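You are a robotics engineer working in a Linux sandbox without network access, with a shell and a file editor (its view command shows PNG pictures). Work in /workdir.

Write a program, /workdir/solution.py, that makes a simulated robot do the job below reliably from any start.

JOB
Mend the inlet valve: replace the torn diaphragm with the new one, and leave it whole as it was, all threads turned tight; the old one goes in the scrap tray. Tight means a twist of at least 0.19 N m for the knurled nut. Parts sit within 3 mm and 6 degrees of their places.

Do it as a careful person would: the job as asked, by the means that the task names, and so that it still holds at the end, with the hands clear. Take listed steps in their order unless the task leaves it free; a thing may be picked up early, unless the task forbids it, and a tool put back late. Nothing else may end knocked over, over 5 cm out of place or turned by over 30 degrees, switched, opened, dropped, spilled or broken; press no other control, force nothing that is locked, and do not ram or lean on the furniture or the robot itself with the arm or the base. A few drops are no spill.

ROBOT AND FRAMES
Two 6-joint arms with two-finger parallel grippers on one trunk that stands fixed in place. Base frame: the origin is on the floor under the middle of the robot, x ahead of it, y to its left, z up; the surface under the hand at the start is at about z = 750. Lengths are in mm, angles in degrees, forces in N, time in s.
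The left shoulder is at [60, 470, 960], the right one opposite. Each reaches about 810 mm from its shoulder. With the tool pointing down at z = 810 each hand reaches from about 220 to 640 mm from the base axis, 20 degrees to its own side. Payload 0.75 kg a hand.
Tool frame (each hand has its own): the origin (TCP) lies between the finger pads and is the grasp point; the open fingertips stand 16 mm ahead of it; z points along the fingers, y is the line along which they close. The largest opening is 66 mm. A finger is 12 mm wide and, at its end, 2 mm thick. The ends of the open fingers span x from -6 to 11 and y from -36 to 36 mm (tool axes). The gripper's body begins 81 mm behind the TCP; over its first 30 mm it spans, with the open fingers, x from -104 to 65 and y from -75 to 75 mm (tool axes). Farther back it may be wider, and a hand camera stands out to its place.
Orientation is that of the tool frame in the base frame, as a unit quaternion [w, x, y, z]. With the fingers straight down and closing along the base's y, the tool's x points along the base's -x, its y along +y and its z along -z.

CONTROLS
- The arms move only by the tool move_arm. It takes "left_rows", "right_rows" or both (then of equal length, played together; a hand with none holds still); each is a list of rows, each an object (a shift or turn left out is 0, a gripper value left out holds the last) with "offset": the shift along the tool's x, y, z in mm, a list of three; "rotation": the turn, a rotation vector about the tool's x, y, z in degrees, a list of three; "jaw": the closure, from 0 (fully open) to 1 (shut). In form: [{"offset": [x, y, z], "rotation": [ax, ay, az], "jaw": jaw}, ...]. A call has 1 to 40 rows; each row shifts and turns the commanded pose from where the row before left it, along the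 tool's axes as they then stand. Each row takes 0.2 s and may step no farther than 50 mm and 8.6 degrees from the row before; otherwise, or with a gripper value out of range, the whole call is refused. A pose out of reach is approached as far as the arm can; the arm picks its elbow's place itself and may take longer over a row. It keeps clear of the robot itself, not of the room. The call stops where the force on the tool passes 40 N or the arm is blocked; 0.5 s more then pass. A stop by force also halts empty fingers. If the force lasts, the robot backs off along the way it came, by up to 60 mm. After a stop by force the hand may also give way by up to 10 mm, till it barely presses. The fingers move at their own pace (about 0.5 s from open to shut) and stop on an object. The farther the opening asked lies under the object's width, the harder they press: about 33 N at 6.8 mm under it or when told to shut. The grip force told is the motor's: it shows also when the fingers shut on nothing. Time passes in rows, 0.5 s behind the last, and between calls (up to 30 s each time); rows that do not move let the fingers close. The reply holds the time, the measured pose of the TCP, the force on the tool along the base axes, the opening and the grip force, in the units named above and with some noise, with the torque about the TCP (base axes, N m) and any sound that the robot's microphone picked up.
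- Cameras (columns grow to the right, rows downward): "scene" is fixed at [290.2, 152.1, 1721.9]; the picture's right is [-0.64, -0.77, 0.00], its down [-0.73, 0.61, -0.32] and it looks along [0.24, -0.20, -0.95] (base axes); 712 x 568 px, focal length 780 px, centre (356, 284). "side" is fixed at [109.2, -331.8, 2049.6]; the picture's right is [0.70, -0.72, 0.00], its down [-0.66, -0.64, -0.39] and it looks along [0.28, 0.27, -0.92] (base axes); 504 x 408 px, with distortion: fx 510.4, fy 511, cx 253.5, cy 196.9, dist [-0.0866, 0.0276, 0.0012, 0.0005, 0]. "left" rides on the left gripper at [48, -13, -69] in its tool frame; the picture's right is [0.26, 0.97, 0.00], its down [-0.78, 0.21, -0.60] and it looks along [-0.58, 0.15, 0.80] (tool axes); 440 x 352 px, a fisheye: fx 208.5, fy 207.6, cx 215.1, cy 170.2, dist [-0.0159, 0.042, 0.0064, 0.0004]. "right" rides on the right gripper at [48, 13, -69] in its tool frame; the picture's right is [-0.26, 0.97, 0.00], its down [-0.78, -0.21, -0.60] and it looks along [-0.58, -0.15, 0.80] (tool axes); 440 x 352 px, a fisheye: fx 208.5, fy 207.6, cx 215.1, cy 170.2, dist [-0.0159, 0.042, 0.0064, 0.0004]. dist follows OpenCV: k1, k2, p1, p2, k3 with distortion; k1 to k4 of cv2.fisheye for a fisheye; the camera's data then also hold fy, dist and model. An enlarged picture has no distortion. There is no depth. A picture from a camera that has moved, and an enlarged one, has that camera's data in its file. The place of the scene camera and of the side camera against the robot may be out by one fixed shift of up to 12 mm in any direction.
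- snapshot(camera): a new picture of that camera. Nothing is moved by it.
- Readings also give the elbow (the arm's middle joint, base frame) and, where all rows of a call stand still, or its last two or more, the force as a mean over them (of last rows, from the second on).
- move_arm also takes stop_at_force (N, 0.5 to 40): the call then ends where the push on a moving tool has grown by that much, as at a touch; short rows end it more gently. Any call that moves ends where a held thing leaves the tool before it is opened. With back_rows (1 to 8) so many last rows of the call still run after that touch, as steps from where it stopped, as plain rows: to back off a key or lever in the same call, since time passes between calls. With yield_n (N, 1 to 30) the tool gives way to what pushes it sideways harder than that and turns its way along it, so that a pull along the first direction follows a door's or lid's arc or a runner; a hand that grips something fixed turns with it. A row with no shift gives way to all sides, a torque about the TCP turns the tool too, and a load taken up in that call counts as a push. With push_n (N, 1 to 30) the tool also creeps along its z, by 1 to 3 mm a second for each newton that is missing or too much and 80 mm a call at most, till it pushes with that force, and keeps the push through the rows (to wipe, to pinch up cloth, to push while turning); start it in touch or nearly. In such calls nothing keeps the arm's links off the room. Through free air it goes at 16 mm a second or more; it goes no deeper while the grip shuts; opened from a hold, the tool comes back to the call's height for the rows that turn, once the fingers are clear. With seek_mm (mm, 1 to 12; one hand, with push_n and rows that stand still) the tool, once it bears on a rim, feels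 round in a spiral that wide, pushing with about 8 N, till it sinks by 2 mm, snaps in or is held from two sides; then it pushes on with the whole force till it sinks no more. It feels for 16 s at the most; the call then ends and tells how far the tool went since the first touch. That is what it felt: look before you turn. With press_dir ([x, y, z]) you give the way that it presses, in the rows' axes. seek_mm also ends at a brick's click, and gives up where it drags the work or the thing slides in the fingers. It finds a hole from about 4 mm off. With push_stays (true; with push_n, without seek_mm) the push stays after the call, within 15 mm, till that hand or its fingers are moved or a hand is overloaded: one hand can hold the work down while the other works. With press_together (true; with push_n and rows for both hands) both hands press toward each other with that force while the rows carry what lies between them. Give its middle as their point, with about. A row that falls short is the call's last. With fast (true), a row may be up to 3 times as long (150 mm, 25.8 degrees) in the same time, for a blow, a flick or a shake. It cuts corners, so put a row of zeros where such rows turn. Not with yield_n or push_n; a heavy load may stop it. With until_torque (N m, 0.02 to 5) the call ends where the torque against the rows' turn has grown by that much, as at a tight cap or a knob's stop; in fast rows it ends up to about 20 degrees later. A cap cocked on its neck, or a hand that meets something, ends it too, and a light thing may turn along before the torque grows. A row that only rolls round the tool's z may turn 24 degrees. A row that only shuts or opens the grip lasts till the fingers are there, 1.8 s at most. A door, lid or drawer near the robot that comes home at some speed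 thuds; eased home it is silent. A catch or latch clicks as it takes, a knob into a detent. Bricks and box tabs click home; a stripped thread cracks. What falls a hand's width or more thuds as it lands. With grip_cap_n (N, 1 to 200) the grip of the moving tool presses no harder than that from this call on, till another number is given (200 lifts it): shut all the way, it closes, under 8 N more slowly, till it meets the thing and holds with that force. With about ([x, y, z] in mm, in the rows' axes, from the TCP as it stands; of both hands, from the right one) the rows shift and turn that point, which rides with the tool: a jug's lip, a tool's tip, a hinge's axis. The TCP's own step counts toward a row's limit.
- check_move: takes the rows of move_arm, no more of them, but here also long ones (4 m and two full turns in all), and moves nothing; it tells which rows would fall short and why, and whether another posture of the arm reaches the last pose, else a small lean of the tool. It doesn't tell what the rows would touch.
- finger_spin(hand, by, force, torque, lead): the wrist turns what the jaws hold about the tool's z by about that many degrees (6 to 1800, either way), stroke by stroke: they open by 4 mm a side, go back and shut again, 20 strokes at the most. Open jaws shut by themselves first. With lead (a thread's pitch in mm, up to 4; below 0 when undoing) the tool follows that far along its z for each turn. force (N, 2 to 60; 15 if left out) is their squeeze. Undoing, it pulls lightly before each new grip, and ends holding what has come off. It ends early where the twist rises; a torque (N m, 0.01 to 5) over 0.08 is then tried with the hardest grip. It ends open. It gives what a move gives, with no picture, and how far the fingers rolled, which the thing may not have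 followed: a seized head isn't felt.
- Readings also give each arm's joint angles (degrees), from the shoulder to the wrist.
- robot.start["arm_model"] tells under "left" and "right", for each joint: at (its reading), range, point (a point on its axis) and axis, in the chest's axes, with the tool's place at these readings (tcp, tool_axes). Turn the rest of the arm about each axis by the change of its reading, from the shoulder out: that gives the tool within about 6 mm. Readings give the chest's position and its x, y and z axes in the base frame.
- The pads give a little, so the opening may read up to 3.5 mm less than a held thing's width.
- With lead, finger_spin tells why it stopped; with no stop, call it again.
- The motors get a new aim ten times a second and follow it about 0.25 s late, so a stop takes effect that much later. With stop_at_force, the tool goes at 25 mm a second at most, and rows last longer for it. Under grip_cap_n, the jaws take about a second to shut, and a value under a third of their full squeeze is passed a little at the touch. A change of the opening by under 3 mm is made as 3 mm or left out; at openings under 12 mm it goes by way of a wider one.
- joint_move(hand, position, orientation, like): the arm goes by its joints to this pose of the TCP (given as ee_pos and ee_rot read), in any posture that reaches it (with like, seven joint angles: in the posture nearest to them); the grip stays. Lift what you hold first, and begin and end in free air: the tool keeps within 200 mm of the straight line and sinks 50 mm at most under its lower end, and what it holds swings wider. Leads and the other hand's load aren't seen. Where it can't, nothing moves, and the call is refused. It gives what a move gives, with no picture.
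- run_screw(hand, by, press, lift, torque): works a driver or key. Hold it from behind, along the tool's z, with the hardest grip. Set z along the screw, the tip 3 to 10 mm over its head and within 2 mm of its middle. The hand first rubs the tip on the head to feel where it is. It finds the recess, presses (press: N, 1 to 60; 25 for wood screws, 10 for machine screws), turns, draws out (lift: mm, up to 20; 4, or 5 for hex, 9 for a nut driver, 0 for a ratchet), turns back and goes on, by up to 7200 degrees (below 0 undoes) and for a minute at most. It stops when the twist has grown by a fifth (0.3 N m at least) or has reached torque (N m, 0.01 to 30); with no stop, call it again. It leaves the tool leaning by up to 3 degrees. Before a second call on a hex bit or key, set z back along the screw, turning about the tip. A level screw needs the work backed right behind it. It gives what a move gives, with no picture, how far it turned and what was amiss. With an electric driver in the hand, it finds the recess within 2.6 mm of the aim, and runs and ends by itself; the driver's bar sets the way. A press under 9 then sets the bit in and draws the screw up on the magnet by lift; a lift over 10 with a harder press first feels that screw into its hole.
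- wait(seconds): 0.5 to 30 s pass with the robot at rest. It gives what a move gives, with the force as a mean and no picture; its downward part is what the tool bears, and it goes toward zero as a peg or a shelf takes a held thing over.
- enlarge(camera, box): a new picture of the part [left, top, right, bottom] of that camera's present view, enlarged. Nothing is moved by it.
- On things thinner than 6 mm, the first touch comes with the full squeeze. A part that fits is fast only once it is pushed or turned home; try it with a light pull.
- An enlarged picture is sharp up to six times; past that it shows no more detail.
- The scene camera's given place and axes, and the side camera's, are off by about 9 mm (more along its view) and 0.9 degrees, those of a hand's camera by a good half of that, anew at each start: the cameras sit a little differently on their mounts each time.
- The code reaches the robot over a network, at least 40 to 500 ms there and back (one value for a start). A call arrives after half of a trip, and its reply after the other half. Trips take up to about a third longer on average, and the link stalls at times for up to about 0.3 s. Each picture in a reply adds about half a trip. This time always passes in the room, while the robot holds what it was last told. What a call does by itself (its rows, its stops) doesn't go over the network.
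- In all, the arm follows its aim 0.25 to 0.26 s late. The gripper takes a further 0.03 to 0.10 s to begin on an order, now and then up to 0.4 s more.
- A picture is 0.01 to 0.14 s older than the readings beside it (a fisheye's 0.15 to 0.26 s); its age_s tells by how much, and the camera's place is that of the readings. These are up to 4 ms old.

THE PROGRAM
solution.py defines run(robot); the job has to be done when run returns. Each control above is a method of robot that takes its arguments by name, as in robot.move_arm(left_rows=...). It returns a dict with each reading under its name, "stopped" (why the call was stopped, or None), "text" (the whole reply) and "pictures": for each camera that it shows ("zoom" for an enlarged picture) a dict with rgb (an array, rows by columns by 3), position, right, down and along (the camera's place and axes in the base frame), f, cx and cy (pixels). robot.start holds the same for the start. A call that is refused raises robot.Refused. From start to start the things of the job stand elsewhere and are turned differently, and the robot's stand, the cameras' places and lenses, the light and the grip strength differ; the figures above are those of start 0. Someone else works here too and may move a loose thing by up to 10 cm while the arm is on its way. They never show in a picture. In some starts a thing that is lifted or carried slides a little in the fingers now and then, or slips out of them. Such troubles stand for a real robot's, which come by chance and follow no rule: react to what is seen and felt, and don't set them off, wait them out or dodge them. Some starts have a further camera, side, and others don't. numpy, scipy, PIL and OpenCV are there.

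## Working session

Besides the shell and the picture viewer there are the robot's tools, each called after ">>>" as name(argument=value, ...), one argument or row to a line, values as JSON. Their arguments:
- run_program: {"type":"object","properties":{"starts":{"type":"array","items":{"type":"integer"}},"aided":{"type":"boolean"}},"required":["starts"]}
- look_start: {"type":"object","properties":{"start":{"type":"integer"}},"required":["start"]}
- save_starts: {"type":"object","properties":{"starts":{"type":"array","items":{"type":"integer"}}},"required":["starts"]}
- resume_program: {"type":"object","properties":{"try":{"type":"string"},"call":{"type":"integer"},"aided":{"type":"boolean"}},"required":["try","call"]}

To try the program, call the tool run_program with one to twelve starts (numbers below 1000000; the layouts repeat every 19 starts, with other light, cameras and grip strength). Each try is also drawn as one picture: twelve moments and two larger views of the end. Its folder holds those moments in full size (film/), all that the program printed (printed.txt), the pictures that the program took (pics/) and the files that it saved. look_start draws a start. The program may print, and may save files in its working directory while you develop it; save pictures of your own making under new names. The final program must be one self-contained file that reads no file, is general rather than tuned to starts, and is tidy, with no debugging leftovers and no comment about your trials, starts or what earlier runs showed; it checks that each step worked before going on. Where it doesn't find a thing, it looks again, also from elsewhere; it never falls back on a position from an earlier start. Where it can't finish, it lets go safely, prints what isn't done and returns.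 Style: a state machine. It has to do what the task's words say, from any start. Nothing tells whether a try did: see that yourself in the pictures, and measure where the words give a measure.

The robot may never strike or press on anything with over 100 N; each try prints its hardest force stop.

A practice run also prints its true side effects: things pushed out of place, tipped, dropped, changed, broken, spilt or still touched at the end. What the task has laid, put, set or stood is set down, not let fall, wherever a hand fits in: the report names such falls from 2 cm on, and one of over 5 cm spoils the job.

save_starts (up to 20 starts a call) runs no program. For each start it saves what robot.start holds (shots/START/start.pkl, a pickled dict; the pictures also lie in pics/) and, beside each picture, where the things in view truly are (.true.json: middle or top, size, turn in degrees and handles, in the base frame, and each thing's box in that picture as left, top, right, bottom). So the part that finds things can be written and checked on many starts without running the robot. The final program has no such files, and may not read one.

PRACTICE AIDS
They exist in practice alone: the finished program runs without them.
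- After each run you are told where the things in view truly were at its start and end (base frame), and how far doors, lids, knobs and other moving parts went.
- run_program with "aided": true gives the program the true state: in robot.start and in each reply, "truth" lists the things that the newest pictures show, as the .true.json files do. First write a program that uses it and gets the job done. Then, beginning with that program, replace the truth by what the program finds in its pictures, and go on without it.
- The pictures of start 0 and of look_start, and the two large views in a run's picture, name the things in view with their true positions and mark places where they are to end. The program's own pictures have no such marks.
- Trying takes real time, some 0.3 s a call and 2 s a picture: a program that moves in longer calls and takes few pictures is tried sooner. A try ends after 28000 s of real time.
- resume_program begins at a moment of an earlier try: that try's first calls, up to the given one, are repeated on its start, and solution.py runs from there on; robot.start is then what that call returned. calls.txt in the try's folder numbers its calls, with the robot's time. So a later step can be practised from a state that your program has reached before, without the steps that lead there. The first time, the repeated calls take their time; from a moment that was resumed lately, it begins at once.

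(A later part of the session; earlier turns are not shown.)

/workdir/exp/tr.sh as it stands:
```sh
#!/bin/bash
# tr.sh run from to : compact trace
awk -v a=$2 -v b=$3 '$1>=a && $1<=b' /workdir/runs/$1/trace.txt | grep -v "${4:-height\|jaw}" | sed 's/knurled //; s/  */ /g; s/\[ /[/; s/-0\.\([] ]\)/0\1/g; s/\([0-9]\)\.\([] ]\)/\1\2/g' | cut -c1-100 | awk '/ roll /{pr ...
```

```bash
cd /workdir && sed -n 291,580p src/k_hand.py
```

```text
        arm, bench = self.arm, self.bench
        in_tool = inv(arm.tool) @ bench.pose(part)
        in_tool[1, 3] = 0
        part.origin, self.gripped_at = (part.host, part.local), arm.tool[2, 3]
        bench.hand_over(part, arm, arm.tool @ in_tool)
        self.gripped = part.local
        self.survey.jolt(0.7, 0.5)

    def lift(self, part):
        """Lift a gripped part out of its guides, and check that it has come along."""
        if self.holds(part):
            self.arm.rise(self.gripped_at + 14 + (0 if part.origin[0] is None else part.entry), 6.0)
        self.check_load(part)

    def let_go(self, part, host):
        """Open the fingers round a part that is borne, and draw them off it."""
        arm = self.arm
        arm.relax()
        self.bench.hand_over(part, host)
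        arm.open_to(part.opening)
        arm.rise(arm.tool[2, 3] + 26, 6.0)

    def set_down(self, part, spot, host=None):
        """Set the held part on a spot, which is given in the frame of host, as upright as the hand's lean allows."""
        arm, bench = self.arm, self.bench

        def tilt():
            back = self.tool_for(part, np.eye(4)) @ DOWN
            return unit(np.cross(back[:3, 2], [0, 0, 1])) * max(lean_of(back) - MOST_LEAN, 0)

        def tool(yaw):
            return self.tool_for(part, levelled(bench.frame(host) @ spot) @ turn(z=yaw) @ resting(part.solids, tilt()))

        yaw = self.handiest(ANY_TURN, lambda yaw: self.effort(tool(yaw)) + min(self.crowding(shift(z=6) @ tool(yaw), part.opening), 10))
        self.go_over(tool(yaw))
        if host is not None:
            self.look_at(host, 4.0)
        arm.step_to(arm.eased(shift(z=30) @ tool(yaw)))
        self.check_load(part)
        arm.settle(shift(z=10) @ tool(yaw), 2.0, 2.5, 3)
        for depth in (4, 8, 12):
            if arm.sink(shift(z=-depth) @ tool(yaw)) > 2.3:
                break
        self.let_go(part, host)
        if lean_of(bench.pose(part)) > 8 * DEG or not (self.look(part, 2.0, 1.0) or self.look(part, 6.0, 4.0)):
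            bench.lose(part)
            guess = self.examine(part, apply(part.local, part.middle))
            if not guess:
                raise Trouble(f'the {part.name} is not where it was set down')
            bench.accept(guess)

    def insert(self, part, host, push):
        """Lower the held part into its seat on host, and keep hold. push is the overtravel in mm."""
        arm, bench = self.arm, self.bench
        seat, entry = part.seat, part.entry

        def tool(height, yaw=0.0):
            return self.tool_for(part, bench.frame(host) @ shift(z=height) @ seat @ turn(z=yaw))

        if part in bench.nuts:
            seat, entry = seat @ shift(z=THREAD), entry - THREAD
            seat = seat @ turn(z=yaw_of(arm.rolled(tool(0), -STROKE * arm.chain.roll_way)) - yaw_of(tool(0)))
        elif not part.yaws:
            seat = seat @ turn(z=self.handiest(self.turns(part, host, tool(0)), lambda yaw: self.effort(tool(0, yaw))))
        self.go_over(tool(entry + 30))
        arm.step_to(arm.eased(tool(entry + 30)))
        self.look_at(host, 3.0)
        for aside in AIMS:
            arm.settle(tool(entry + 12), 2.0, 3.0, 3)
            self.look_at(host, 1.5)
            self.check_load(part)
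            arm.poise(tool(entry - 1) @ shift(*aside), 4.0, 0.4)
            arm.dip(tool(entry - 4.5)[2, 3])
            left = arm.sink(tool(-push)) - push
            self.survey.jolt(0.5, 0.4)
            if left < 1.8:
                if part.yaws:
                    arm.settle(tool(0.8), 0.6, 1.4, 3)
                return
            arm.rise(tool(entry + 10)[2, 3], 5.0)
        raise Trouble(f'the {part.name} does not go into its seat')

    def sits(self, part):
        """Look whether a part sits in its seat, with the spring on top if it bears that."""
        bench = self.bench
        self.look_at(part.host, 1.0)
        return (bench.see_part(self.arm, part, spread(1.5, 1.5, 2.0, 2, 2, 2.5 if part.yaws else 0.1)) and part.judge_seat()
                and (bench.spring not in bench.model(part)[1][1:] or self.spring_shows()))

    def fit_in(self, part, host, push=3.5):
        """Bring a part to its seat on host, leave it there and check it."""
        if part.sits_on(host):
            return
        self.pick(part)
        self.insert(part, host, push)
        self.let_go(part, host)
        part.seated = False
        part.local = placed = part.seat @ turn(z=yaw_of(part.local))
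        if not self.sits(part):
            part.local = placed
            self.face(self.bench.pose(part)[:3, 3], 0, 0, 60, 170)
            if not self.sits(part):
                raise Trouble(f'the {part.name} does not sit right', part)

    # ---- the nuts

    def counted_height(self, nut):
        return (inv(nut.seat) @ nut.local)[2, 3]

    def nut_height(self, nut):
        """How high over its seat the latest view of the valve shows a nut; None where it does not show."""
        fit = self.bench.fit(self.arm, nut, self.bench.pose(nut), spread(0.3, 0.3, 2.5, 0.1, 0.1, 0.1), new_view=False)
        return (inv(self.survey.valve @ nut.seat) @ self.arm.camera @ fit.pose)[2, 3] if fit.share > 0.45 else None

    def grip_nut(self, nut, roll, aside=0.0):
        """Close the fingers on a nut on its stud, with the wrist at a roll. Gives the height at which it was seen."""
        arm, bench = self.arm, self.bench

        def tool():
            return arm.rolled(bench.pose(nut) @ self.grasp_on(nut), roll) @ shift(x=-aside)

        gap = pose_gap(tool(), arm.tool)
        if arm.aim_known and np.hypot(*gap[:2]) < 5 and 0 < gap[2] < 18:
            arm.roll_to(roll)
        else:
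            self.go_over(tool(), nut.opening)
        self.look_at(self.survey, 1.0)
        height = self.nut_height(nut)
        if arm.tool[2, 3] > tool()[2, 3] + 20:
            arm.settle(shift(z=17) @ tool(), 2.0, 4.0, 2)
        if np.linalg.norm(arm.settle(tool(), 0.8, 1.5)) > 3.5:
            raise Trouble('the hand does not get down to a nut')
        arm.open_to(0, grip_cap_n=200)
        if not self.holds(nut):
            raise Trouble(f'the grip on a nut is {arm.opening} mm wide')
        return height

    def release_nut(self, nut, height):
        """Take the strain off the arm, open the fingers and raise them well off the yoke; the nut now stands at height."""
        arm = self.arm
        arm.relax()
        arm.open_to(nut.opening)
        arm.rise(arm.tool[2, 3] + 6, 6.0)
        nut.host, nut.local, nut.seated = self.survey, nut.seat @ shift(z=np.clip(height, 0, THREAD)), True
        self.survey.jolt()

    def comes_free(self):
        """Try the gripped nut with a light pull."""
        for height in (8, 12):
            self.arm.rise(self.gripped_at + height, 2.0)
            if self.arm.tool[2, 3] > self.gripped_at + 4:
                return True
        return False

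    def unscrew(self, nut):
        """Turn a nut off its stud in even strokes, so that it comes free in the last one, and lift it."""
        arm, way = self.arm, self.arm.chain.roll_way
        for _ in range(18):
            seen = self.grip_nut(nut, STROKE * way)
            height = min(self.counted_height(nut), THREAD)
            if seen is not None and seen < height - 2.0:
                height = max(seen, 0.0)
            left = (THREAD + 0.7 - height) * 2 * np.pi
            angle, level = left / np.ceil(left / (2 * STROKE)), arm.tool[2, 3]
            if not arm.roll_to((STROKE - angle) * way):
                height += angle / (2 * np.pi)
            if height > THREAD or arm.tool[2, 3] > level + 4:
                nut.local = nut.seat @ shift(z=THREAD)
                self.take(nut)
                if self.comes_free():
                    return self.lift(nut)
                height = min(height, THREAD - 0.1)
            self.release_nut(nut, height)
        raise Trouble('a nut does not come off')

    def run_down(self, nut, goal):
        """Turn a nut down in long strokes till it stands at a height. The turns are counted, and checked by eye."""
        arm, way = self.arm, self.arm.chain.roll_way
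        for _ in range(14):
            height = self.counted_height(nut)
            if height < goal + 0.05:
                return
            seen = self.grip_nut(nut, -STROKE * way)
            if seen is not None and seen > height + 2.0:
                height = min(seen, THREAD)
            if height > THREAD - 1:
                arm.step_to(shift(z=-2) @ arm.tool, free=False)
            angle = min((height - goal) * 2 * np.pi, 2 * STROKE)
            if not arm.roll_to((angle - STROKE) * way):
                height -= angle / (2 * np.pi)
            self.release_nut(nut, height)
        raise Trouble('a nut does not follow the fingers')

    def start_nut(self, nut):
        """Set a nut on its stud and give it its first turn."""
        self.pick(nut)
        self.insert(nut, self.survey, 3)
        self.arm.roll_to(STROKE * self.arm.chain.roll_way)
        self.release_nut(nut, THREAD - STROKE / np.pi)

    def twist(self, nut, wanted):
        """Turn a nut down step by step till the wrist feels a twist. Gives the twist that it felt."""
        arm, way = self.arm, self.arm.chain.roll_way
        step, span, aside = (7, 98, 1.5) if wanted > SNUG else (29, 319, 0.0)
        for _ in range(5):
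            self.grip_nut(nut, -span / 2 * DEG * way, aside)
            felt = [0.0]
            for _ in range(span // step):
                if arm.roll_to(arm.aim[5] + step * DEG * way, 15) or not self.holds(nut):
                    break
                felt.append(arm.moment[2])
                if np.mean(felt[-2:]) > wanted or felt[-1] > wanted + 0.06 or min(felt[-6:]) > 0.8 * TIGHT:
                    self.release_nut(nut, 0)
                    return felt[-1]
            self.release_nut(nut, 0)
        raise Trouble('a nut does not get tight')

    # ---- the valve

    def coil_turn(self):
        """Look how far the coil, which is free to turn on its tube, stands out of line."""
        coil = self.bench.coil
        for roll in (0, 50, -50):
            self.face((self.bench.pose(coil) @ PLUG)[:3, 3], 0, 0, roll, 170)
            coil.seated = False
            seen = self.bench.see_valve(self.arm) and self.bench.see_part(self.arm, coil, spread(0.7, 0.7, 0.7, 0.3, 0.3, 6))
            coil.local, coil.seated = coil.seat @ turn(z=yaw_of(coil.local)), True
            if seen:
                return abs(yaw_of(coil.local))
        raise Trouble('the coil does not show well')

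    def straighten_coil(self):
        """Pinch the coil's plug where it is to be, which turns the coil there."""
        arm = self.arm
        grasps = [self.bench.coil.seat @ PLUG @ upright(0, -1, 38, yaw * DEG) @ DOWN for yaw in (90, -90)]
        grasp = self.handiest(grasps, lambda grasp: self.effort(self.survey.valve @ grasp))
        self.go_over(self.survey.valve @ grasp, 40)
        arm.settle(shift(z=26) @ self.survey.valve @ grasp, 2.0, 4.0, 3)
        self.look_at(self.survey, 1.0)
        if np.linalg.norm(arm.settle(self.survey.valve @ grasp, 0.5, 1.5)) > 3:
            raise Trouble('the hand does not get down to the plug')
        arm.open_to(0, grip_cap_n=8)
        arm.open_to(40, grip_cap_n=200)
        arm.rise(arm.tool[2, 3] + 30, 6.0)

    def drag(self, target):
        """Slide the valve, held low by its nearer end, towards a pose. The arm is stiff only towards its shoulder and away."""
        arm, survey = self.arm, self.survey

        def grasp_at(end, lean, side):
            return upright(40 * end, 0, 34, np.pi * (end > 0)) @ turn(x=side * DEG) @ shift(z=9) @ turn(y=-lean * DEG) @ DOWN

        def cost(choice):
            tools = [pose @ grasp_at(*choice) for pose in (survey.valve, target)]
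            stretch = sum(max(35 - arm.angles_for(tool)[2] / DEG, 0) if arm.reaches(tool, 18) else np.inf for tool in tools)
            return abs(choice[1] - 15) + 6 * abs(choice[2]) + 5 * stretch + apart(tools[0][:3, 3], arm.chain.shoulder)

        grasp = grasp_at(*self.handiest(list(itertools.product((1, -1), (0, 8, 15, 22, 30, 38), (0, -3, 3, -6, 6))), cost))
        self.go_over(survey.valve @ grasp @ shift(z=-100), FULL_OPENING)
        for back in (95, 60, 26):
            arm.settle(arm.eased(survey.valve @ grasp @ shift(z=-back)), 1.5, 3.0, 3)
            self.look_at(survey, 1.0)
        if np.linalg.norm(arm.settle(survey.valve @ grasp, 1.5, 2.5, 4)) > 5:
            raise Trouble('the hand does not get down to the valve')
        arm.open_to(0, grip_cap_n=200)
        grip = inv(survey.valve) @ arm.tool
        first = None
        pull, lift, stuck = 12.0, 2.0, 0
        for _ in range(70):
            gap = pose_gap(arm.tool @ inv(grip), target)
            outward = unit((arm.tool[:3, 3] - arm.chain.shoulder)[:2])
            along, across = gap[:2] @ outward, gap[:2] - (gap[:2] @ outward) * outward
            first = first or np.sign(along)
            if abs(arm.opening - 55) > 4 or first * along < 3 or stuck > 4:
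                break
            force = pull * first * outward + unit(across) * min(pull * np.linalg.norm(across) / abs(along), SIDE_PUSH)
            before = arm.tool[:2, 3]
            if arm.shove(np.r_[force, lift], arm.tool[:3, :3] @ inv(grip)[:3, 3], np.clip(gap[5], -3 * DEG, 3 * DEG)):
                break
            went = first * (arm.tool[:2, 3] - before) @ outward
            stuck = stuck + 1 if pull == 30 and went < 0.5 else 0
            pull = float(np.clip(pull + 0.6 * (4 - went), 4, 30))
            lift = float(np.clip(lift + 0.4 * (arm.force[2] + 2), -6, 10))
        arm.relax()
        survey.slide_valve(arm.tool @ inv(grip), 3.0, 3.0)
        arm.open_to(FULL_OPENING)
        arm.step_to(arm.tool @ shift(z=-30), 8.0)
        arm.step_to(arm.eased(arm.tool @ shift(z=-65)))
        if not self.bench.see_valve(arm):
            self.find_valve()
```

```bash
cd /workdir && cat src/l_job.py
```

```text
# ---------------------------------------------------------------- the job

OVERVIEWS = [(450, 260), (330, 330), (330, 110)]   # where each hand, on its own side, looks down on the table
TRIES = 7   # how often a state is taken up again
CARRY_ON = {'line_up_coil': 'tighten', 'tighten': 'scrap_old', 'scrap_old': 'put_back', 'put_back': 'inspect'}   # after giving one up


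class Job:
    """The state machine. Each state is a method that gives the next one's name, and can be taken up again."""

    def __init__(self, robot):
        arms = [Arm(robot, side) for side in ('right', 'left')]
        self.refused = robot.Refused
        self.cameras = [Eye(robot, name) for name in ('scene', 'side') if name in robot.start['pictures']]
        self.survey = Survey(arms)
        self.bench = Bench(self.survey)
        self.hands = [Hand(arm, self.bench) for arm in arms]
        self.worker, self.helper = self.hands
        self.active = self.worker
        self.ground = None
        self.home, self.station = None, None   # where the valve stood, and where it is worked on
        self.fitted, self.twists = [], {}
        self.state, self.interrupted, self.failures = 'find_valve', None, {}

    def use(self, hand):
        """Give one hand the room over the table."""
        for other in self.hands:
            if other is not hand:
                other.park()
        self.active = hand
        return hand

    def choose_worker(self):
        self.worker, self.helper = sorted(self.hands, key=lambda hand: farther_stud(self.survey.valve, hand.arm))

    def nearest(self, place):
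        return self.use(min(self.hands, key=lambda hand: apart(hand.arm.chain.shoulder, place) - 60 * (hand is self.active)))

    # ---- states

    def find_valve(self):
        for hand in self.hands:
            hand.park()
        around = shift(480, 0, TABLE_TOP + BOARD_THICKNESS)
        for eye in self.cameras + self.hands:
            if isinstance(eye, Hand):
                self.use(eye).go(upright(360, 150 * eye.arm.sign, 1050) @ DOWN)
                eye = eye.arm
            fit = self.bench.search_valve(eye, around, 330, 180)
            if fit:
                pose = eye.camera @ fit.pose
                self.survey.place_valve(upright(*pose[:2, 3], around[2, 3], yaw_of(pose)), spread(60, 60, 2, 0.1, 0.1, 10))
                self.choose_worker()
                return 'look_round'
        raise Trouble('the valve is not to be found')

    def look_round(self):
        for hand in (self.worker, self.helper):
            self.use(hand).find_valve(180)
            hand.calibrate()
        return 'plan'

    def plan(self):
        bench = self.bench
        snapshots = self.overview()
        self.choose_worker()
        bench.board = find_board(snapshots, self.survey.valve)
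        self.ground = Ground(bench, snapshots)
        for part in (bench.tray, bench.new):
            if part.lost and not self.locate(part, self.leads(part, snapshots, bench.board[:3, 3], 420, 4)):
                raise Trouble(f'the {part.name} is not to be found')
        self.home = self.survey.valve
        self.station = self.ground.slide_for(self.worker.arm)
        return 'bring_near'

    def bring_near(self):
        self.bring(self.bench.new, self.worker, self.station)
        self.reach_valve()
        bench = self.bench
        for part in [bench.old, bench.bonnet, bench.yoke, bench.coil] + bench.nuts:
            self.spot_for(part, part is bench.old and self.worker.arm.name == 'right')
        return 'take_off_nuts'

    def take_off_nuts(self):
        for nut in self.bench.nuts:
            if nut.host is self.survey:
                self.reach_valve()
                self.use(self.worker).unscrew(nut)
            self.lay_aside(nut)
        return 'strip'

    def strip(self):
        for part in (self.bench.yoke, self.bench.coil, self.bench.bonnet):
            self.lay_aside(part)
        return 'move_plunger'

    def move_plunger(self):
        hand, plunger, spring, new = self.worker, self.bench.plunger, self.bench.spring, self.bench.new
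        if spring.host is hand.arm:
            hand.fit_in(spring, plunger, 0)
        if plunger.host is hand.arm and new.host is None and not hand.has_at_hand(new):
            hand.set_down(plunger, self.spot_for(plunger))
        if plunger.host is not hand.arm and not plunger.sits_on(new):
            self.use(hand).face(self.bench.pose(new)[:3, 3], 0, 0, 0, 170)
            hand.look_at(new, 4.0)
            for part in (new, plunger):
                self.bring(part, hand)
            self.reach_valve()
            self.use(hand).pick(plunger)
            hand.check_plunger()
        self.use(hand).fit_in(plunger, new, 5)
        self.bring(spring, hand)
        self.use(hand).fit_in(spring, plunger, 0)
        return 'take_out_old'

    def take_out_old(self):
        bench = self.bench
        if self.tray_spot(self.worker) is None:
            self.lay_aside(bench.old, shared=True)
        else:
            self.scrap(self.worker)
        return 'build_up'

    def build_up(self):
        bench = self.bench
        if bench.spring not in bench.model(bench.new)[1]:
            return 'move_plunger'
        for part in bench.stack:
            if part not in self.fitted:
                self.bring(part, self.worker)
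                self.reach_valve()
                self.use(self.worker).fit_in(part, part.holders[0], 5 if part is bench.new else 3.5)
                self.fitted.append(part)
        return 'run_nuts_down'

    def run_nuts_down(self):
        for nut, height in zip(self.bench.nuts, (0.2, 0.7)):
            if nut.host is not self.survey:
                self.bring(nut, self.worker)
                self.reach_valve()
                self.use(self.worker).start_nut(nut)
            self.reach_valve()
            self.worker.run_down(nut, height)
        return 'line_up_coil'

    def line_up_coil(self):
        self.reach_valve()
        for allowed in (2.5, 3, 3.5, 4):
            if self.use(self.worker).coil_turn() < allowed * DEG:
                return 'tighten'
            self.worker.straighten_coil()
        raise Trouble('the coil does not come into line')

    def tighten(self):
        """The yoke is a see-saw, so the nuts are tightened in turn."""
        first, second = self.bench.nuts
        self.reach_valve()
        self.worker.twist(second, SNUG)
        for nut in (first, second, first):
            self.twists[nut] = self.worker.twist(nut, TIGHT)
        return 'scrap_old'

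    def scrap_old(self):
        if self.bench.old.host is not self.bench.tray:
            hand = next((hand for hand in (self.helper, self.worker) if self.tray_spot(hand) is not None), None)
            if hand is None:
                raise Trouble('no hand reaches the scrap tray', self.bench.tray)
            self.scrap(hand)
        return 'put_back'

    def put_back(self):
        shoulder = self.worker.arm.chain.shoulder
        if abs(apart(self.survey.valve[:3, 3], shoulder) - apart(self.home[:3, 3], shoulder)) > 25:
            self.use(self.worker).drag(self.home)
        return 'inspect'

    def inspect(self):
        hand = self.use(self.worker)
        for roll in (0, 60, -60):
            hand.face(apply(self.survey.valve, [0, 0, 80]), 0, 0, roll, 200)
            hand.look_at(self.survey, 1.0)
            if all((hand.nut_height(nut) or 0) < 3.5 for nut in self.bench.nuts):
                return 'done'
        raise Trouble('a nut stands high over its seat')

    # ---- steps that several states share

    def spot_for(self, part, shared=False):
        arms = [self.worker.arm] + ([self.helper.arm] if shared else [])
        return self.ground.reserve(part, arms, [self.station, self.survey.valve])

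    def lay_aside(self, part, shared=False):
        if part.host is None:
            self.bring(part, self.worker)
        else:
            self.reach_valve()
            self.use(self.worker).pick(part)
            self.worker.set_down(part, self.spot_for(part, shared))

    def bring(self, part, hand, valve=None):
        """See to it that a part that lies about stands upright and at hand; the other arm passes it on if need be."""
        if part.host is not None or hand.has_at_hand(part, valve):
            return
        for _ in range(4):
            pinches = {other: other.best_pinch(part) for other in self.hands}
            mover = min(self.hands, key=lambda other: pinches[other][0] + 1.5 * (other is not hand))
            if pinches[mover][1] is None:
                raise Trouble(f'no hand gets at the {part.name}', part)
            spot = self.ground.reserve(part, {hand.arm, mover.arm}, [self.station, self.survey.valve])
            self.use(mover).pick(part, pinches[mover][1])
            mover.set_down(part, spot)
            if lean_of(part.local) < 20 * DEG:
                return
        raise Trouble(f'the {part.name} does not come upright')

    def reach_valve(self):
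        """Slide the valve to where the working arm gets straight down on both nuts, unless it is there."""
        hand = self.worker
        for _ in range(3):
            self.station = self.ground.slide_for(hand.arm)
            if apart(self.station[:3, 3], self.survey.valve[:3, 3]) < 8:
                return
            part = self.bench.held_by(hand.arm)
            if part:
                hand.set_down(part, self.spot_for(part))
            self.use(hand).drag(self.station)

    def tray_spot(self, hand):
        """A place in the tray, in its frame, that a hand gets straight down on; None where there is none."""
        bench = self.bench
        choices = [(min(hand.effort(levelled(bench.tray.local @ spot) @ hand.grasp_on(bench.old, yaw)) for yaw in ANY_TURN)
                    + abs(spot[0, 3]) / 30, spot) for spot in (shift(x, 0, 4) for x in (0, -20, 20))]
        cost, spot = min(choices, key=lambda choice: choice[0])
        return spot if np.isfinite(cost) else None

    def scrap(self, hand):
        old, tray = self.bench.old, self.bench.tray
        if old.host is not tray:
            self.bring(old, hand)
            self.use(hand).pick(old)
            hand.set_down(old, self.tray_spot(hand), tray)

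    def overview(self):
        """Pictures of the whole table, taken by both hands."""
        snapshots = []
        for hand in sorted(self.hands, key=lambda hand: hand is not self.active):
            for x, y in OVERVIEWS:
                self.use(hand).go(upright(x, y * hand.arm.sign, self.bench.level + 290) @ DOWN)
                snapshots.append(hand.arm.snapshot())
        return snapshots

    def leads(self, part, snapshots, around, reach, count):
        """The places where some pictures show something like a lost part, the likeliest first."""
        places = []
        for rests, most in ((part.rests[:1], count // 2), (part.rests, count)):
            suspects = [suspect for snapshot in snapshots for rest in rests for suspect in self.bench.suspects(snapshot, part, rest, around, reach)]
            for _, place in sorted(suspects, key=lambda suspect: -suspect[0]):
                if len(places) < most and self.ground.is_open(place) and all(apart(place, other) > 30 for other in places):
                    places.append(place)
                    yield place

    def locate(self, part, places):
        """Examine places till a lost part shows beyond doubt, or else take the best guess. Tells whether there was one."""
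        guesses = []
        for place in places:
            guess = self.nearest(place).examine(part, place)
            if guess:
                guesses.append(guess)
                if guess.trust > 0.7 and guess.merit > 130:
                    break
        if guesses:
            self.bench.accept(max(guesses, key=lambda guess: guess.merit))
        return bool(guesses)

    # ---- when something goes wrong

    def withdraw(self, hand):
        """Take a hand off whatever it touches, unless it still holds its load."""
        arm, part = hand.arm, self.bench.held_by(hand.arm)
        if part and hand.holds(part):
            return
        if part:
            self.bench.lose(part)
        arm.relax()
        arm.open_to(min(max(arm.opening + 12, 38), FULL_OPENING) if arm.opening > 20 else 26)
        arm.rise(arm.tool[2, 3] + 25, 6.0)

    def trail(self, part):
        """Where to seek a lost part: at its seat if it was there, then round its last place, then all over the table."""
        bench = self.bench
        place = np.r_[part.local[:2, 3], bench.support(part.local[:3, 3])]
        if bench.seats_near(part, place):
            yield place
        yield from self.leads(part, self.nearest(place).scan(place), place, 220, 3)
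        yield from self.leads(part, self.overview(), bench.board[:3, 3], 420, 5)

    def recover(self):
        """The state after any trouble: get the hand clear and its view free, and find the valve and what is lost again."""
        bench, hand = self.bench, self.active
        self.withdraw(hand)
        if self.home is None:
            return self.interrupted
        load = bench.held_by(hand.arm)
        if load and not (load in (bench.plunger, bench.spring) and hand is self.worker and lean_of(hand.tool_for(load, DOWN)) < 6 * DEG):
            hand.set_down(load, self.spot_for(load, hand is self.helper))
        before = self.survey.valve
        hand.find_valve()
        if apart(before[:3, 3], self.survey.valve[:3, 3]) > 15:
            self.home = self.survey.valve @ inv(before) @ self.home
        for part in reversed(bench.parts):
            if part.lost and not self.locate(part, self.trail(part)):
                print(f'The {part.name} shows nowhere; it will be felt for where it came from.')
                (part.host, part.local), part.lost = part.origin, False
        return self.interrupted

    def step(self):
        try:
            self.state = getattr(self, self.state)()
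        except (Trouble, self.refused) as trouble:
            print(f'{self.state}: {trouble}')
            if getattr(trouble, 'part', None):
                self.bench.lose(trouble.part)
            if self.state != 'recover':
                self.interrupted, self.state = self.state, 'recover'
            self.failures[self.interrupted] = self.failures.get(self.interrupted, 0) + 1
            if self.failures[self.interrupted] > TRIES:
                print(f'Not done: {self.interrupted} is given up.')
                self.leave()
                self.state = CARRY_ON.get(self.interrupted, 'done')

    def report(self):
        bench = self.bench
        lacks = [f'the {part.name} is not fitted' for part in bench.stack if part not in self.fitted]
        if len(self.twists) < len(bench.nuts):
            lacks.append('the nuts are not tightened')
        if bench.old.host is not bench.tray:
            lacks.append('the torn diaphragm is not in the scrap tray')
        print('Not done: ' + '; '.join(lacks) + '.' if lacks else 'The valve is mended, and the torn diaphragm lies in the scrap tray.')

    def leave(self):
        """Set down what is still held, and take both hands clear."""
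        for hand in sorted(self.hands, key=lambda hand: hand is not self.active):
            try:
                part = self.bench.held_by(hand.arm)
                if part and hand.holds(part):
                    hand.set_down(part, self.ground.reserve(part, [hand.arm], [self.survey.valve]))
                elif hand.arm.tool[2, 3] < hand.cruising_height() - 20:
                    self.withdraw(hand)
                hand.park()
            except (Trouble, self.refused) as trouble:
                print(f'Not done: the {hand.arm.name} hand is not clear: {trouble}')


def run(robot):
    job = Job(robot)
    while job.state != 'done':
        job.step()
    job.leave()
    job.report()
```

```bash
cd /workdir && cat build.sh; ls -la runs/050_start133 exp; cat exp/dev.py | head -120
```

```text
#!/bin/bash
# build.sh 'python expr using robot' (dev) ;  build.sh  (final)
cd /workdir
if [ -z "$1" ]; then cat src/[a-z]_*.py > solution.py; else (cat src/[a-z]_*.py exp/dev.py; printf '\ndef run(robot):\n    %s\n' "$1") > solution.py; fi
python3 -m py_compile solution.py
exp:
total 88
drwxr-xr-x  2 agent agent  4096 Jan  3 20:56 .
drwxr-xr-x 12 agent agent  4096 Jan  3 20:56 ..
-rw-r--r--  1 agent agent   607 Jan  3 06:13 coil.py
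-rw-r--r--  1 agent agent 10175 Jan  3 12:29 dev.py
-rw-r--r--  1 agent agent  1045 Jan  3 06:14 dragtest.py
-rwxr-xr-x  1 agent agent   225 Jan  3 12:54 ev.sh
-rw-r--r--  1 agent agent  2095 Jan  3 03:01 ground.py
-rw-r--r--  1 agent agent   409 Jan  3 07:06 lg.py
-rw-r--r--  1 agent agent   479 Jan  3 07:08 loc.py
-rw-r--r--  1 agent agent  3956 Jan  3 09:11 mock.py
-rw-r--r--  1 agent agent  5044 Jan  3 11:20 off.py
-rw-r--r--  1 agent agent   912 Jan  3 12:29 reexam.py
-rw-r--r--  1 agent agent   741 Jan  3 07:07 resid.py
-rw-r--r--  1 agent agent   940 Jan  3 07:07 resid2.py
-rw-r--r--  1 agent agent   913 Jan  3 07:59 spring.py
-rw-r--r--  1 agent agent   625 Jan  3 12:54 stats.py
-rw-r--r--  1 agent agent   754 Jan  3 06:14 strokes.py
-rw-r--r--  1 agent agent   168 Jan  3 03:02 sub.py
-rwxr-xr-x  1 agent agent   304 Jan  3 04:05 tr.sh

runs/050_start133:
total 50688
drwxr-xr-x   2 agent agent    4096 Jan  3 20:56 .
drwxr-xr-x 115 agent agent    4096 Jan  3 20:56 ..
-rw-r--r--   1 agent agent   39287 Jan  1  1970 calls.txt
-rw-r--r--   1 agent agent 1368067 Jan  1  1970 film.png
-rw-r--r--   1 agent agent  253365 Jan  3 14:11 log.pkl
-rw-r--r--   1 agent agent 2791853 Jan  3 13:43 overview1048.pkl
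-rw-r--r--   1 agent agent 2791853 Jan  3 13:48 overview1189.pkl
-rw-r--r--   1 agent agent 2791853 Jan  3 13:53 overview1314.pkl
-rw-r--r--   1 agent agent 2791853 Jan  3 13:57 overview1441.pkl
-rw-r--r--   1 agent agent 2791853 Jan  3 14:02 overview1575.pkl
-rw-r--r--   1 agent agent 2791853 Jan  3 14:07 overview1696.pkl
-rw-r--r--   1 agent agent 2791853 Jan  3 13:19 overview540.pkl
-rw-r--r--   1 agent agent 2791853 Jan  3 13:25 overview668.pkl
-rw-r--r--   1 agent agent 2791853 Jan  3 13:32 overview799.pkl
-rw-r--r--   1 agent agent 2791853 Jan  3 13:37 overview940.pkl
-rw-r--r--   1 agent agent 2791853 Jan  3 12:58 overview97.pkl
-rw-r--r--   1 agent agent     879 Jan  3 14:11 printed.txt
-rw-r--r--   1 agent agent  157933 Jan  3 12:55 s0000_find_valve.pkl
-rw-r--r--   1 agent agent  158092 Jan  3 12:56 s0012_look_round.pkl
-rw-r--r--   1 agent agent  158396 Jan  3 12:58 s0077_plan.pkl
-rw-r--r--   1 agent agent  539616 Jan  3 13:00 s0121_bring_near.pkl
-rw-r--r--   1 agent agent  540611 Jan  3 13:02 s0160_take_off_nuts.pkl
-rw-r--r--   1 agent agent  541415 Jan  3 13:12 s0341_strip.pkl
-rw-r--r--   1 agent agent  542063 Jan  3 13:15 s0414_move_plunger.pkl
-rw-r--r--   1 agent agent  542397 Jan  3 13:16 s0458_recover.pkl
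-rw-r--r--   1 agent agent  542392 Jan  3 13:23 s0598_move_plunger.pkl
-rw-r--r--   1 agent agent  542393 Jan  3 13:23 s0601_recover.pkl
-rw-r--r--   1 agent agent  542399 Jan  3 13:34 s0862_move_plunger.pkl
-rw-r--r--   1 agent agent  542404 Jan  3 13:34 s0866_recover.pkl
-rw-r--r--   1 agent agent  542399 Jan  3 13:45 s1111_move_plunger.pkl
-rw-r--r--   1 agent agent  542404 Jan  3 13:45 s1117_recover.pkl
-rw-r--r--   1 agent agent  542550 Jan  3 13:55 s1375_move_plunger.pkl
-rw-r--r--   1 agent agent  542555 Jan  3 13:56 s1380_recover.pkl
-rw-r--r--   1 agent agent  542550 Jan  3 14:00 s1502_move_plunger.pkl
-rw-r--r--   1 agent agent  542555 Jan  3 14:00 s1506_recover.pkl
-rw-r--r--   1 agent agent  542550 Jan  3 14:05 s1633_move_plunger.pkl
-rw-r--r--   1 agent agent  542555 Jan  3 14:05 s1637_recover.pkl
-rw-r--r--   1 agent agent  542395 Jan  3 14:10 s1758_move_plunger.pkl
-rw-r--r--   1 agent agent  542552 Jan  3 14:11 s1764_done.pkl
-rw-r--r--   1 agent agent 8506011 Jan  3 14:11 shots.pkl
-rw-r--r--   1 agent agent  129565 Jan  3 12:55 solution.py
-rw-r--r--   1 agent agent   36415 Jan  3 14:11 trace.txt

import pickle, sys, time, traceback
np.set_printoptions(precision=2,suppress=True,linewidth=200)
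U=np.array([1,1,1,DEG,DEG,DEG])
TRACE=[]; SHOTS=[]; LOG=[]; LAST={}; CUR={}
class Link:
    def __init__(s,robot,n=0): s.r=robot; s.n=n; s.start=robot.start; s.Refused=robot.Refused; s.last=robot.start; s.t=robot.start.get('t',0)
    def __getstate__(s): return {'n':s.n}
    def __setstate__(s,d): s.n=d['n']
    def __getattr__(s,k):
        if k.startswith('__') or k=='r': raise AttributeError(k)
        def f(**kw):
            s.n+=1; s.last=getattr(s.r,k)(**kw); s.t=s.last.get('t',s.t)
            if s.last.get('stopped'): tr('  STOP',s.last['stopped'][:100])
            for ln in s.last.get('text','').splitlines():
                if any(w in ln for w in('thud','click','crack','sound','hear')): tr('  SOUND',ln[:80])
            return s.last
        return f
def reg():
    import types
    m=types.ModuleType(__name__); m.__dict__.update(globals()); sys.modules[__name__]=m
def tr(*a): TRACE.append('%4d '%CUR['link'].n+' '.join(str(x) for x in a))
def _wrap(cls,name,after=None,before=None):
    f=getattr(cls,name)
    def g(self,*a,**k):
        if before: before(self,*a,**k)
        r=f(self,*a,**k)
        if after: after(self,r,*a,**k)
        return r
    setattr(cls,name,g)
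_fit=fit_model
def fit_model(view,solids,guess,prior,others=()):
    f=_fit(view,solids,guess,prior,others); LAST.update(solids=solids,prior=prior,others=others,fit=f,guess=guess); return f
_view=View.__init__
def _vi(self,picture): _view(self,picture); self.pic={**picture,'rgb':None}; self.jpg=cv2.imencode('.jpg',picture['rgb'],[1,95])[1]
View.__init__=_vi
def _keep(eye,nm,f,guess,prior):
    tr('  see#%d'%len(SHOTS),eye.name[0],nm,'%.2f n%d'%(f.share,f.count),(to_vector(inv(guess)@f.pose)/U).round(1))
    SHOTS.append(dict(LAST,tag=nm,pic=eye.view.pic,jpg=eye.view.jpg,call=eye.robot.n,truth=eye.robot.last.get('truth'),cam=eye.camera,mount=getattr(eye,'mount',None),fit=f,guess=guess,prior=prior))
_wrap(Bench,'fit',lambda s,f,eye,thing,pose,doubt,*a,**k:_keep(eye,getattr(thing,'name','valve')+('@hand' if s.bearer(thing) is eye else ''),f,inv(eye.camera)@pose,doubt))
_wrap(Bench,'see_fingers',lambda s,r,arm:_keep(arm,'fingers',LAST['fit'],LAST['guess'],LAST['prior']))
_wrap(Arm,'settle',lambda s,r,*a,**k:tr('  settle',r.round(1)))
_wrap(Arm,'poise',lambda s,r,pose,*a,**k:tr('  poise',pose_gap(s.chain.pose(s.swung(s.angles,pose[2,3])+s.offsets),pose)[:2].round(1),'up %.1f'%(s.tool[2,3]-pose[2,3]),'elbow %.0f'%(s.angles[2]/DEG)))
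_wrap(Arm,'dip',lambda s,r,h:tr('  dip lag %.1f'%(s.tool[2,3]-h),'F %.1f'%s.force[2]))
_wrap(Arm,'sink',lambda s,r,pose,*a,**k:tr('  sink left %.1f'%r,pose_gap(pose,s.tool)[:2].round(1),'F %.1f'%s.force[2]))
_wrap(Arm,'open_to',lambda s,r,o,**k:tr('  jaw',o,s.opening))
_wrap(Arm,'roll_to',lambda s,r,*a,**k:tr('  roll %.0f lag %.1f Mz %.2f op %.1f'%(s.angles[5]/DEG,(s.aim[5]-s.angles[5])/DEG,s.moment[2],s.opening)) if s.opening<30 else 0)
_wrap(Arm,'shove',lambda s,r,f,*a:tr('  shove',f.round(),s.tool[:3,3].round(1),s.force.round(),'yaw %.1f'%(yaw_of(s.tool)/DEG)))
_wrap(Hand,'nut_height',lambda s,r,nut:tr('  height',None if r is None else round(r,1),'count %.1f'%(inv(nut.seat)@nut.local)[2,3]))
_wrap(Part,'judge_seat',lambda p,r:tr('  sits',r,LAST['miss']),lambda p:LAST.update(miss=(to_vector(inv(p.seat)@p.local)/U).round(1)))
_wrap(Hand,'coil_turn',lambda s,r:tr('  coil turn %.1f'%(yaw_of(s.bench.coil.local)/DEG)))
_wrap(Hand,'spring_shows',lambda s,r:tr('  spring_shows',r))
_wrap(Hand,'calibrate',lambda s,r:tr('CAL',s.arm.name,(s.arm.offsets/DEG).round(1),s.arm.mount[:3,3].round(1),'sag',(s.arm.sag/DEG).round(1)))
_wrap(Ground,'reserve',lambda s,r,p,*a:tr('  spot',p.name,r[:3,3].round()))
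_wrap(Hand,'drag',lambda s,r,t:tr('  dragged',(to_vector(inv(t)@s.survey.valve)/U).round(1)),lambda s,t:tr('DRAG',s.survey.valve[:3,3].round(),t[:3,3].round()))
_wrap(Hand,'comes_free',lambda s,r:tr('  free',r))
_wrap(Hand,'twist',lambda s,r,*a:tr('  felt %.2f'%r))
for _n in('pick','set_down','insert','unscrew','run_down','twist','examine'):
    _wrap(Hand,_n,None,lambda s,p,*a,_n=_n,**k:tr(_n.upper(),s.arm.name,p.name,'t %.0f'%s.arm.robot.t))
def _ov(s,r): reg(); pickle.dump(r,open('overview%d.pkl'%CUR['link'].n,'wb'))
_wrap(Job,'overview',lambda s,r:_ov(s,r))
def _pose(p): return '%s lean %.0f yaw %.0f'%(p[:3,3].round(),lean_of(p)/DEG,yaw_of(p)/DEG)
EXAMS=[]
def _gs(s,r,snap,part,place): EXAMS.append(dict(part=part.name,place=place,guesses=r,first=[g.pose for g in r],views=[],call=CUR['link'].n,snap=snap,truth=CUR['link'].last.get('truth')))
_wrap(Bench,'guesses',_gs)
def _gt(g,r,view,cam,scenery):
    g.fits=getattr(g,'fits',[])+[LAST['fit']]
    e=EXAMS[-1] if EXAMS else None
    if e and g is e['guesses'][-1]:
        e['views'].append(dict(pic=view.pic,jpg=view.jpg,cam=cam,others=scenery))
        tr('  exam#%d'%(len(EXAMS)-1),'; '.join('%d/%.2f/L%.0f%s'%(g.merit,g.fits[-1].share,lean_of(g.pose)/DEG,'-'+g.pile[1].name[:2] if g.pile[1] else '') for g in sorted(e['guesses'],key=lambda g:-g.merit)[:3]))
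_wrap(Guess,'test',_gt)
_wrap(Guess,'refined',lambda g,r,s:CUR and tr('  refined %d -> %d'%(g.merit,r.merit),_pose(r.pose)))
_wrap(Bench,'accept',lambda s,r,g:tr('FOUND',g.part.name,_pose(s.pose(g.part)),'on',getattr(g.part.host,'name',g.part.host and 'valve'),'%d %.2f'%(g.merit,g.trust)))
_wrap(Hand,'best_pinch',lambda s,r,p:tr('  pinch',s.arm.name,'%.1f'%r[0],r[1] is not None and 'lean %.0f slant %.0f'%(lean_of(r[1]@DOWN)/DEG,lean_of(p.local@r[1]@DOWN)/DEG)))
_play=Arm.play
def _logged(self,aims,jaw=None,*a,**o):
    q0,a0=self.angles,self.aim; r=_play(self,aims,jaw,*a,**o); LOG.append((self.name,q0,a0,self.angles,self.aim,self.force,self.moment,len(aims),self.aim_known,self.robot.n)); return r
Arm.play=_logged
_print=print
def print(*a):
    _print(*a,'@%d'%CUR['link'].n if CUR else '')
    if CUR: tr('PRINT',*a)
def save(job,name):
    reg(); keep=job.refused; job.refused=None; eyes=job.cameras+[h.arm for h in job.hands]; views=[e.view for e in eyes]
    for e in eyes: e.view=None
    pickle.dump(job,open(name+'.pkl','wb')); job.refused=keep
    for e,v in zip(eyes,views): e.view=v
def dump():
    open('trace.txt','w').write('\n'.join(TRACE)+'\n'); reg(); pickle.dump(SHOTS,open('shots.pkl','wb')); pickle.dump(LOG,open('log.pkl','wb')); pickle.dump([{**e,'guesses':[dict(pose=g.pose,fits=getattr(g,'fits',[]),merit=g.merit,solids=g.pile[0]) for g in e['guesses']]} for e in EXAMS],open('exams.pkl','wb'))
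def begin(robot):
    CUR['link']=Link(robot); return Job(CUR['link'])
def load(robot,path):
    reg(); job=pickle.load(open(path,'rb')); link=CUR['link']=job.worker.arm.robot; link.__init__(robot,link.n); job.refused=robot.Refused
    fresh=Bench(job.survey); b=job.bench
    if not hasattr(b,'ring'):
        b.ring=copy.copy(fresh.ring); b.ring.host=b.bonnet; b.stack=[b.new,b.bonnet,b.ring,b.coil,b.yoke]; b.parts=[b.ring,b.spring,b.plunger,b.old,b.new]+b.upper+[b.tray]
    for p,q in zip(job.bench.parts,fresh.parts):
        p.__dict__.setdefault('lost',False); p.__dict__.setdefault('origin',None)
        p.__dict__.update({k:v for k,v in q.__dict__.items() if k not in('host','local','lost','origin','seated')})
        p.holders=[job.bench.parts[fresh.parts.index(h)] if h in fresh.parts else h for h in q.holders]
    return job
def drive(job,until='done'):
    try:
        while job.state not in('done',until):
            tr('=== STATE',job.state,'t %.0f'%CUR['link'].t); save(job,'s%04d_%s'%(CUR['link'].n,job.state)); job.step(); dump()
        save(job,'s%04d_%s'%(CUR['link'].n,job.state))
        if job.state=='done': job.leave(); job.report(); _print('twists',[round(float(v),2) for v in job.twists.values()])
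    except Exception as e:
        tb=traceback.extract_tb(e.__traceback__); print('CRASH',repr(e)[:200],' < '.join('%s:%d'%(f.name,f.lineno) for f in tb[::-1]))
    dump()
def spill(job,plan):
    """plan: list of (name, tilt deg about tool y, (dx,dy,dz)); lets the part fall on its first carry"""
    go=Hand.go
    def g(s,pose,jaw=None):
        part=s.bench.held_by(s.arm); arm=s.arm
        if part and plan and plan[0][0] in part.name and job.state!='recover' and lean_of(s.tool_for(part,DOWN))<10*DEG and not CUR.get('bringing'):
            _,tilt,d=plan.pop(0); arm.rise(s.cruising_height(),20.0)
            goal=shift(*d)@arm.tool
            ok=[goal@turn(z=z*DEG)@turn(y=tilt*DEG) for z in(0,30,-30,60,-60,90,-90,130,-130,180)]
```

```bash
cd /workdir && cat runs/050_start133/printed.txt; exp/tr.sh 050_start133 412 480; cat exp/off.py | head -70
```

```text
move_plunger: the plunger does not sit right @458
move_plunger: no hand gets at the plunger @601
The spring shows nowhere; it will be felt for where it came from. @862
move_plunger: no hand gets at the plunger @866
The spring shows nowhere; it will be felt for where it came from. @1111
move_plunger: no hand gets at the plunger @1117
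move_plunger: no hand gets at the plunger @1380
move_plunger: no hand gets at the plunger @1506
move_plunger: no hand gets at the plunger @1637
The plunger shows nowhere; it will be felt for where it came from. @1758
move_plunger: no hand gets at the plunger @1762
Not done: move_plunger is given up. @1762
Not done: the new diaphragm is not fitted; the bonnet is not fitted; the spacer ring is not fitted; the coil is not fitted; the yoke is not fitted; the nuts are not tightened; the torn diaphragm is not in the scrap tray. @1764
twists []
 414 see#85 r bonnet 0.99 n145 [0 0.8 0.4 -0.1 0.2 -0.1]
 414 === STATE move_plunger t 617
 418 see#86 r new diaphragm 0.85 n273 [-1 -2.3 1.3 -0.5 0.1 0 ]
 418 PICK right plunger t 622
 422 see#87 r valve 0.86 n277 [0.3 -0.2 -0.4 0 0 0 ]
 424 see#88 r valve 0.91 n247 [-0.2 0 0.2 -0.1 -0.1 0 ]
 425 settle [-0.6 0.7 -0.5]
 429 see#89 r plunger@hand 0.50 n81 [-0.6 -0.1 0.1 -0.8 1.2 0 ]
 429 spring_shows False
 430 see#90 r spring 0.19 n28 [-1 -0.3 -2.7 0.3 -1 0 ]
 431 see#91 r spring 0.20 n24 [0.5 1.4 -1.6 -0.5 0 0 ]
 432 see#92 r spring 0.33 n36 [-0.1 1.6 -3.8 -1.1 -0.5 0 ]
 433 see#93 r spring 0.32 n36 [0.4 1.4 -1.7 -0.8 0.1 0 ]
 434 see#94 r spring 0.30 n34 [0.9 1.1 0.5 -1 1 0 ]
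 435 see#95 r spring 0.24 n21 [0.5 1.1 -0.6 -1.4 0.8 0 ]
 436 see#96 r spring 0.13 n13 [-0.9 0.3 -2.5 -0.5 -0.3 0 ]
 437 see#97 r spring 0.43 n22 [-2.2 -0.1 -3.8 0 -0.8 0 ]
 437 PICK right plunger t 636
 437 INSERT right plunger t 636
 442 see#98 r new diaphragm 0.81 n307 [0 0.4 -0.8 0.1 0 0 ]
 443 settle [0.3 0.2 0.1]
 444 see#99 r new diaphragm 0.88 n318 [0.2 -0.3 -0.2 0 0 0 ]
 445 see#100 r plunger@hand 0.30 n49 [-0.3 0.1 0.1 -0.8 0.9 0 ]
 445 see#101 r plunger@hand 0.13 n19 [0.2 -0.2 -0.6 2.7 -8.9 0 ]
 446 poise [0 0.1] up 3.8 elbow 98
 447 dip lag -0.0 F 2.8
 448 sink left 3.2 [0.5 0.2] F 15.2
 452 see#102 r new diaphragm 0.94 n345 [0.2 -0.1 0.7 0 0 0 ]
 453 see#103 r plunger 0.39 n47 [-0.4 -0.2 0.2 0.1 -0.2 0 ]
 457 see#104 r new diaphragm 0.85 n270 [0.1 0 0.4 0 -0.1 0 ]
 458 see#105 r plunger 0.32 n29 [1.1 3.1 -1.8 -2.9 0.9 0 ]
 458 PRINT move_plunger: the plunger does not sit right
 458 === STATE recover t 662
 465 see#106 r valve 0.95 n195 [0.5 0.4 1.2 0.2 0 0 ]
 465 EXAMINE right plunger t 669
 469 exam#2 13/0.84/L0-sp; 9/0.74/L0-sp; 8/0.72/L0-sp
 473 exam#3 18/0.85/L0-sp; 18/0.85/L0-sp; 13/0.74/L0-sp
 477 exam#4 18/0.95/L0-sp; 16/0.90/L0-sp; 15/0.89/L0-sp
# offline: gives all src + dev names, and ld(path)
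import glob,os
os.environ['OMP_NUM_THREADS']='1'
_n=__name__; __name__='<run_path>'
for _f in sorted(glob.glob('/workdir/src/[a-z]_*.py'))+['/workdir/exp/dev.py']: exec(compile(open(_f).read(),_f,'exec'))
def ld(p): reg(); return pickle.load(open(p,'rb'))
def overlay(pic,scene,scale=2,col=(255,0,255),only=99):
    v=View(pic); im=cv2.resize(pic['rgb'],None,fx=scale,fy=scale,interpolation=cv2.INTER_CUBIC)
    for i,(m,p) in enumerate(scene[:only]):
        import copy
        mm=[copy.copy(s) for s in m]
        for s in mm: s.fit=True
        e=Edges(v,mm,p,[x for j,x in enumerate(scene) if j!=i],spacing=3,guard=1.0)
        for q in (v.project(apply(p,e.points))+.5)*scale-.5: cv2.circle(im,(int(round(q[0]*8)),int(round(q[1]*8))),5,col,-1,cv2.LINE_AA,3)
    return im
def sheet(ims,path,cols=3):
    h=max(i.shape[0] for i in ims); w=max(i.shape[1] for i in ims); rows=-(-len(ims)//cols); o=np.zeros((rows*h,cols*w,3),np.uint8)
    for k,i in enumerate(ims): o[k//cols*h:k//cols*h+i.shape[0],k%cols*w:k%cols*w+i.shape[1]]=i
    cv2.imwrite(path,o[...,::-1])
def geofit(obs,build,P,free,iters=3,width=2.0,fixpose=False,verbose=True):
    """obs: list of dict(view,pose,others,key,prior,guess); build(P,key)->solids"""
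    for it in range(iters):
        keys={o['key'] for o in obs}
        base={k:build(P,k) for k in keys}
        pert={n:{k:build({**P,n:P[n]+0.05},k) for k in keys} for n in free}
        H=np.zeros((len(free),)*2);g=np.zeros(len(free));store=[];res=[]
        for o in obs:
            v=o['view'];S=base[o['key']]; e=Edges(v,S,o['pose'],o['others'])
            if len(e.points)<10: store.append(None); continue
            px,J=edge_slopes(v,e,o['pose']); off,w=edge_offsets(v,e,px,width*1.5)
            w=np.minimum(w/0.4,1)/(1+(off/width)**2)**2/1.5**2; res.append(off[w>0.1])
            G=np.zeros((len(px),len(free))); si=e.origin[:,0].astype(int)
            for j,n in enumerate(free):
                for s in np.unique(si):
                    m=si==s; C=pert[n][o['key']][s].corners; a=C[e.origin[m,1].astype(int)]; b=C[e.origin[m,2].astype(int)]
                    G[m,j]=np.sum((a+e.origin[m,3:4]*(b-a)-e.points[m])*J[m,:3],1)/0.05
            F=np.linalg.inv(o['prior']); A=J.T@(w[:,None]*J)+F; B=J.T@(w[:,None]*G); a=J.T@(w*off)-F@to_vector(inv(o['guess'])@o['pose'])
            Ai=np.linalg.inv(A); H+=G.T@(w[:,None]*G)-B.T@Ai@B; g+=G.T@(w*off)-B.T@Ai@a; store.append((Ai,B,a))
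        H+=np.eye(len(free))*1.0
        d=np.linalg.solve(H,g)
        for n,x in zip(free,d): P[n]+=x
        for o,s in zip(obs,store):
            if s: o['pose']=o['pose']@from_vector(s[0]@(s[2]-s[1]@d))
    sd=np.sqrt(np.diag(np.linalg.inv(H)))
    if verbose: print('med res %.2f'%np.median(np.abs(np.concatenate(res))),' '.join('%s=%.2f(%.2f)'%(n,P[n],s) for n,s in zip(free,sd)))
def pic_of(s): return {**s['pic'],'rgb':cv2.imdecode(s['jpg'],1)}
def show(run,ids,cols=4,scale=.75):
    S=ld(f'/workdir/runs/{run}/shots.pkl')
    ims=[cv2.resize(overlay(pic_of(S[i]),[(S[i]['solids'],S[i]['fit'].pose)]+list(S[i]['others']),1,only=1),None,fx=scale,fy=scale,interpolation=cv2.INTER_AREA) for i in ids]
    for i,im in zip(ids,ims): cv2.putText(im,str(i),(3,14),0,.5,(0,255,0),1)
    sheet(ims,'/tmp/o.png',min(cols,len(ims))); return S
def moves(run,step=3):
    S=ld(f'/workdir/runs/{run}/shots.pkl'); last=None; out=[]
    for i,s in enumerate(S):
        b=[t for t in s['truth'] or [] if 'body' in t['name']]
        if b:
            c=np.r_[b[0]['centre'][:2],b[0]['yaw']]
            if last is None or np.abs(c-last).max()>=step: out.append('@%d %d,%d,%d'%(s['call'],*c)); last=c
    _print(run,'; '.join(out))
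def found_img(s,scale=2):
    v=View(pic_of(s)); pose=s['fit'].pose; e=Edges(v,s['solids'],pose,list(s['others']))
    px,_=edge_slopes(v,e,pose); noise=np.hypot(0.5,0.12*v.f/np.linalg.norm(pose[:3,3])); off,w=edge_offsets(v,e,px,1.6*noise/.6)
    im=cv2.resize(pic_of(s)['rgb'],None,fx=scale,fy=scale,interpolation=cv2.INTER_CUBIC)
    for q,o,ww in zip((px+.5)*scale-.5,off,w): cv2.circle(im,(int(q[0]*8),int(q[1]*8)),9,(0,255,0) if ww>.12 and abs(o)<2.2*noise else (255,255,0) if ww>.12 else (255,0,0),-1,cv2.LINE_AA,3)
    return im
def showf(run,ids,cols=3,scale=1):
    S=ld(f'/workdir/runs/{run}/shots.pkl'); sheet([found_img(S[i],scale) for i in ids],'/tmp/o.png',min(cols,len(ids))); return S
def showx(run,ids,scale=.7,top=2):
    X=ld(f'/workdir/runs/{run}/exams.pkl'); ims=[]
    for i in ids:
```

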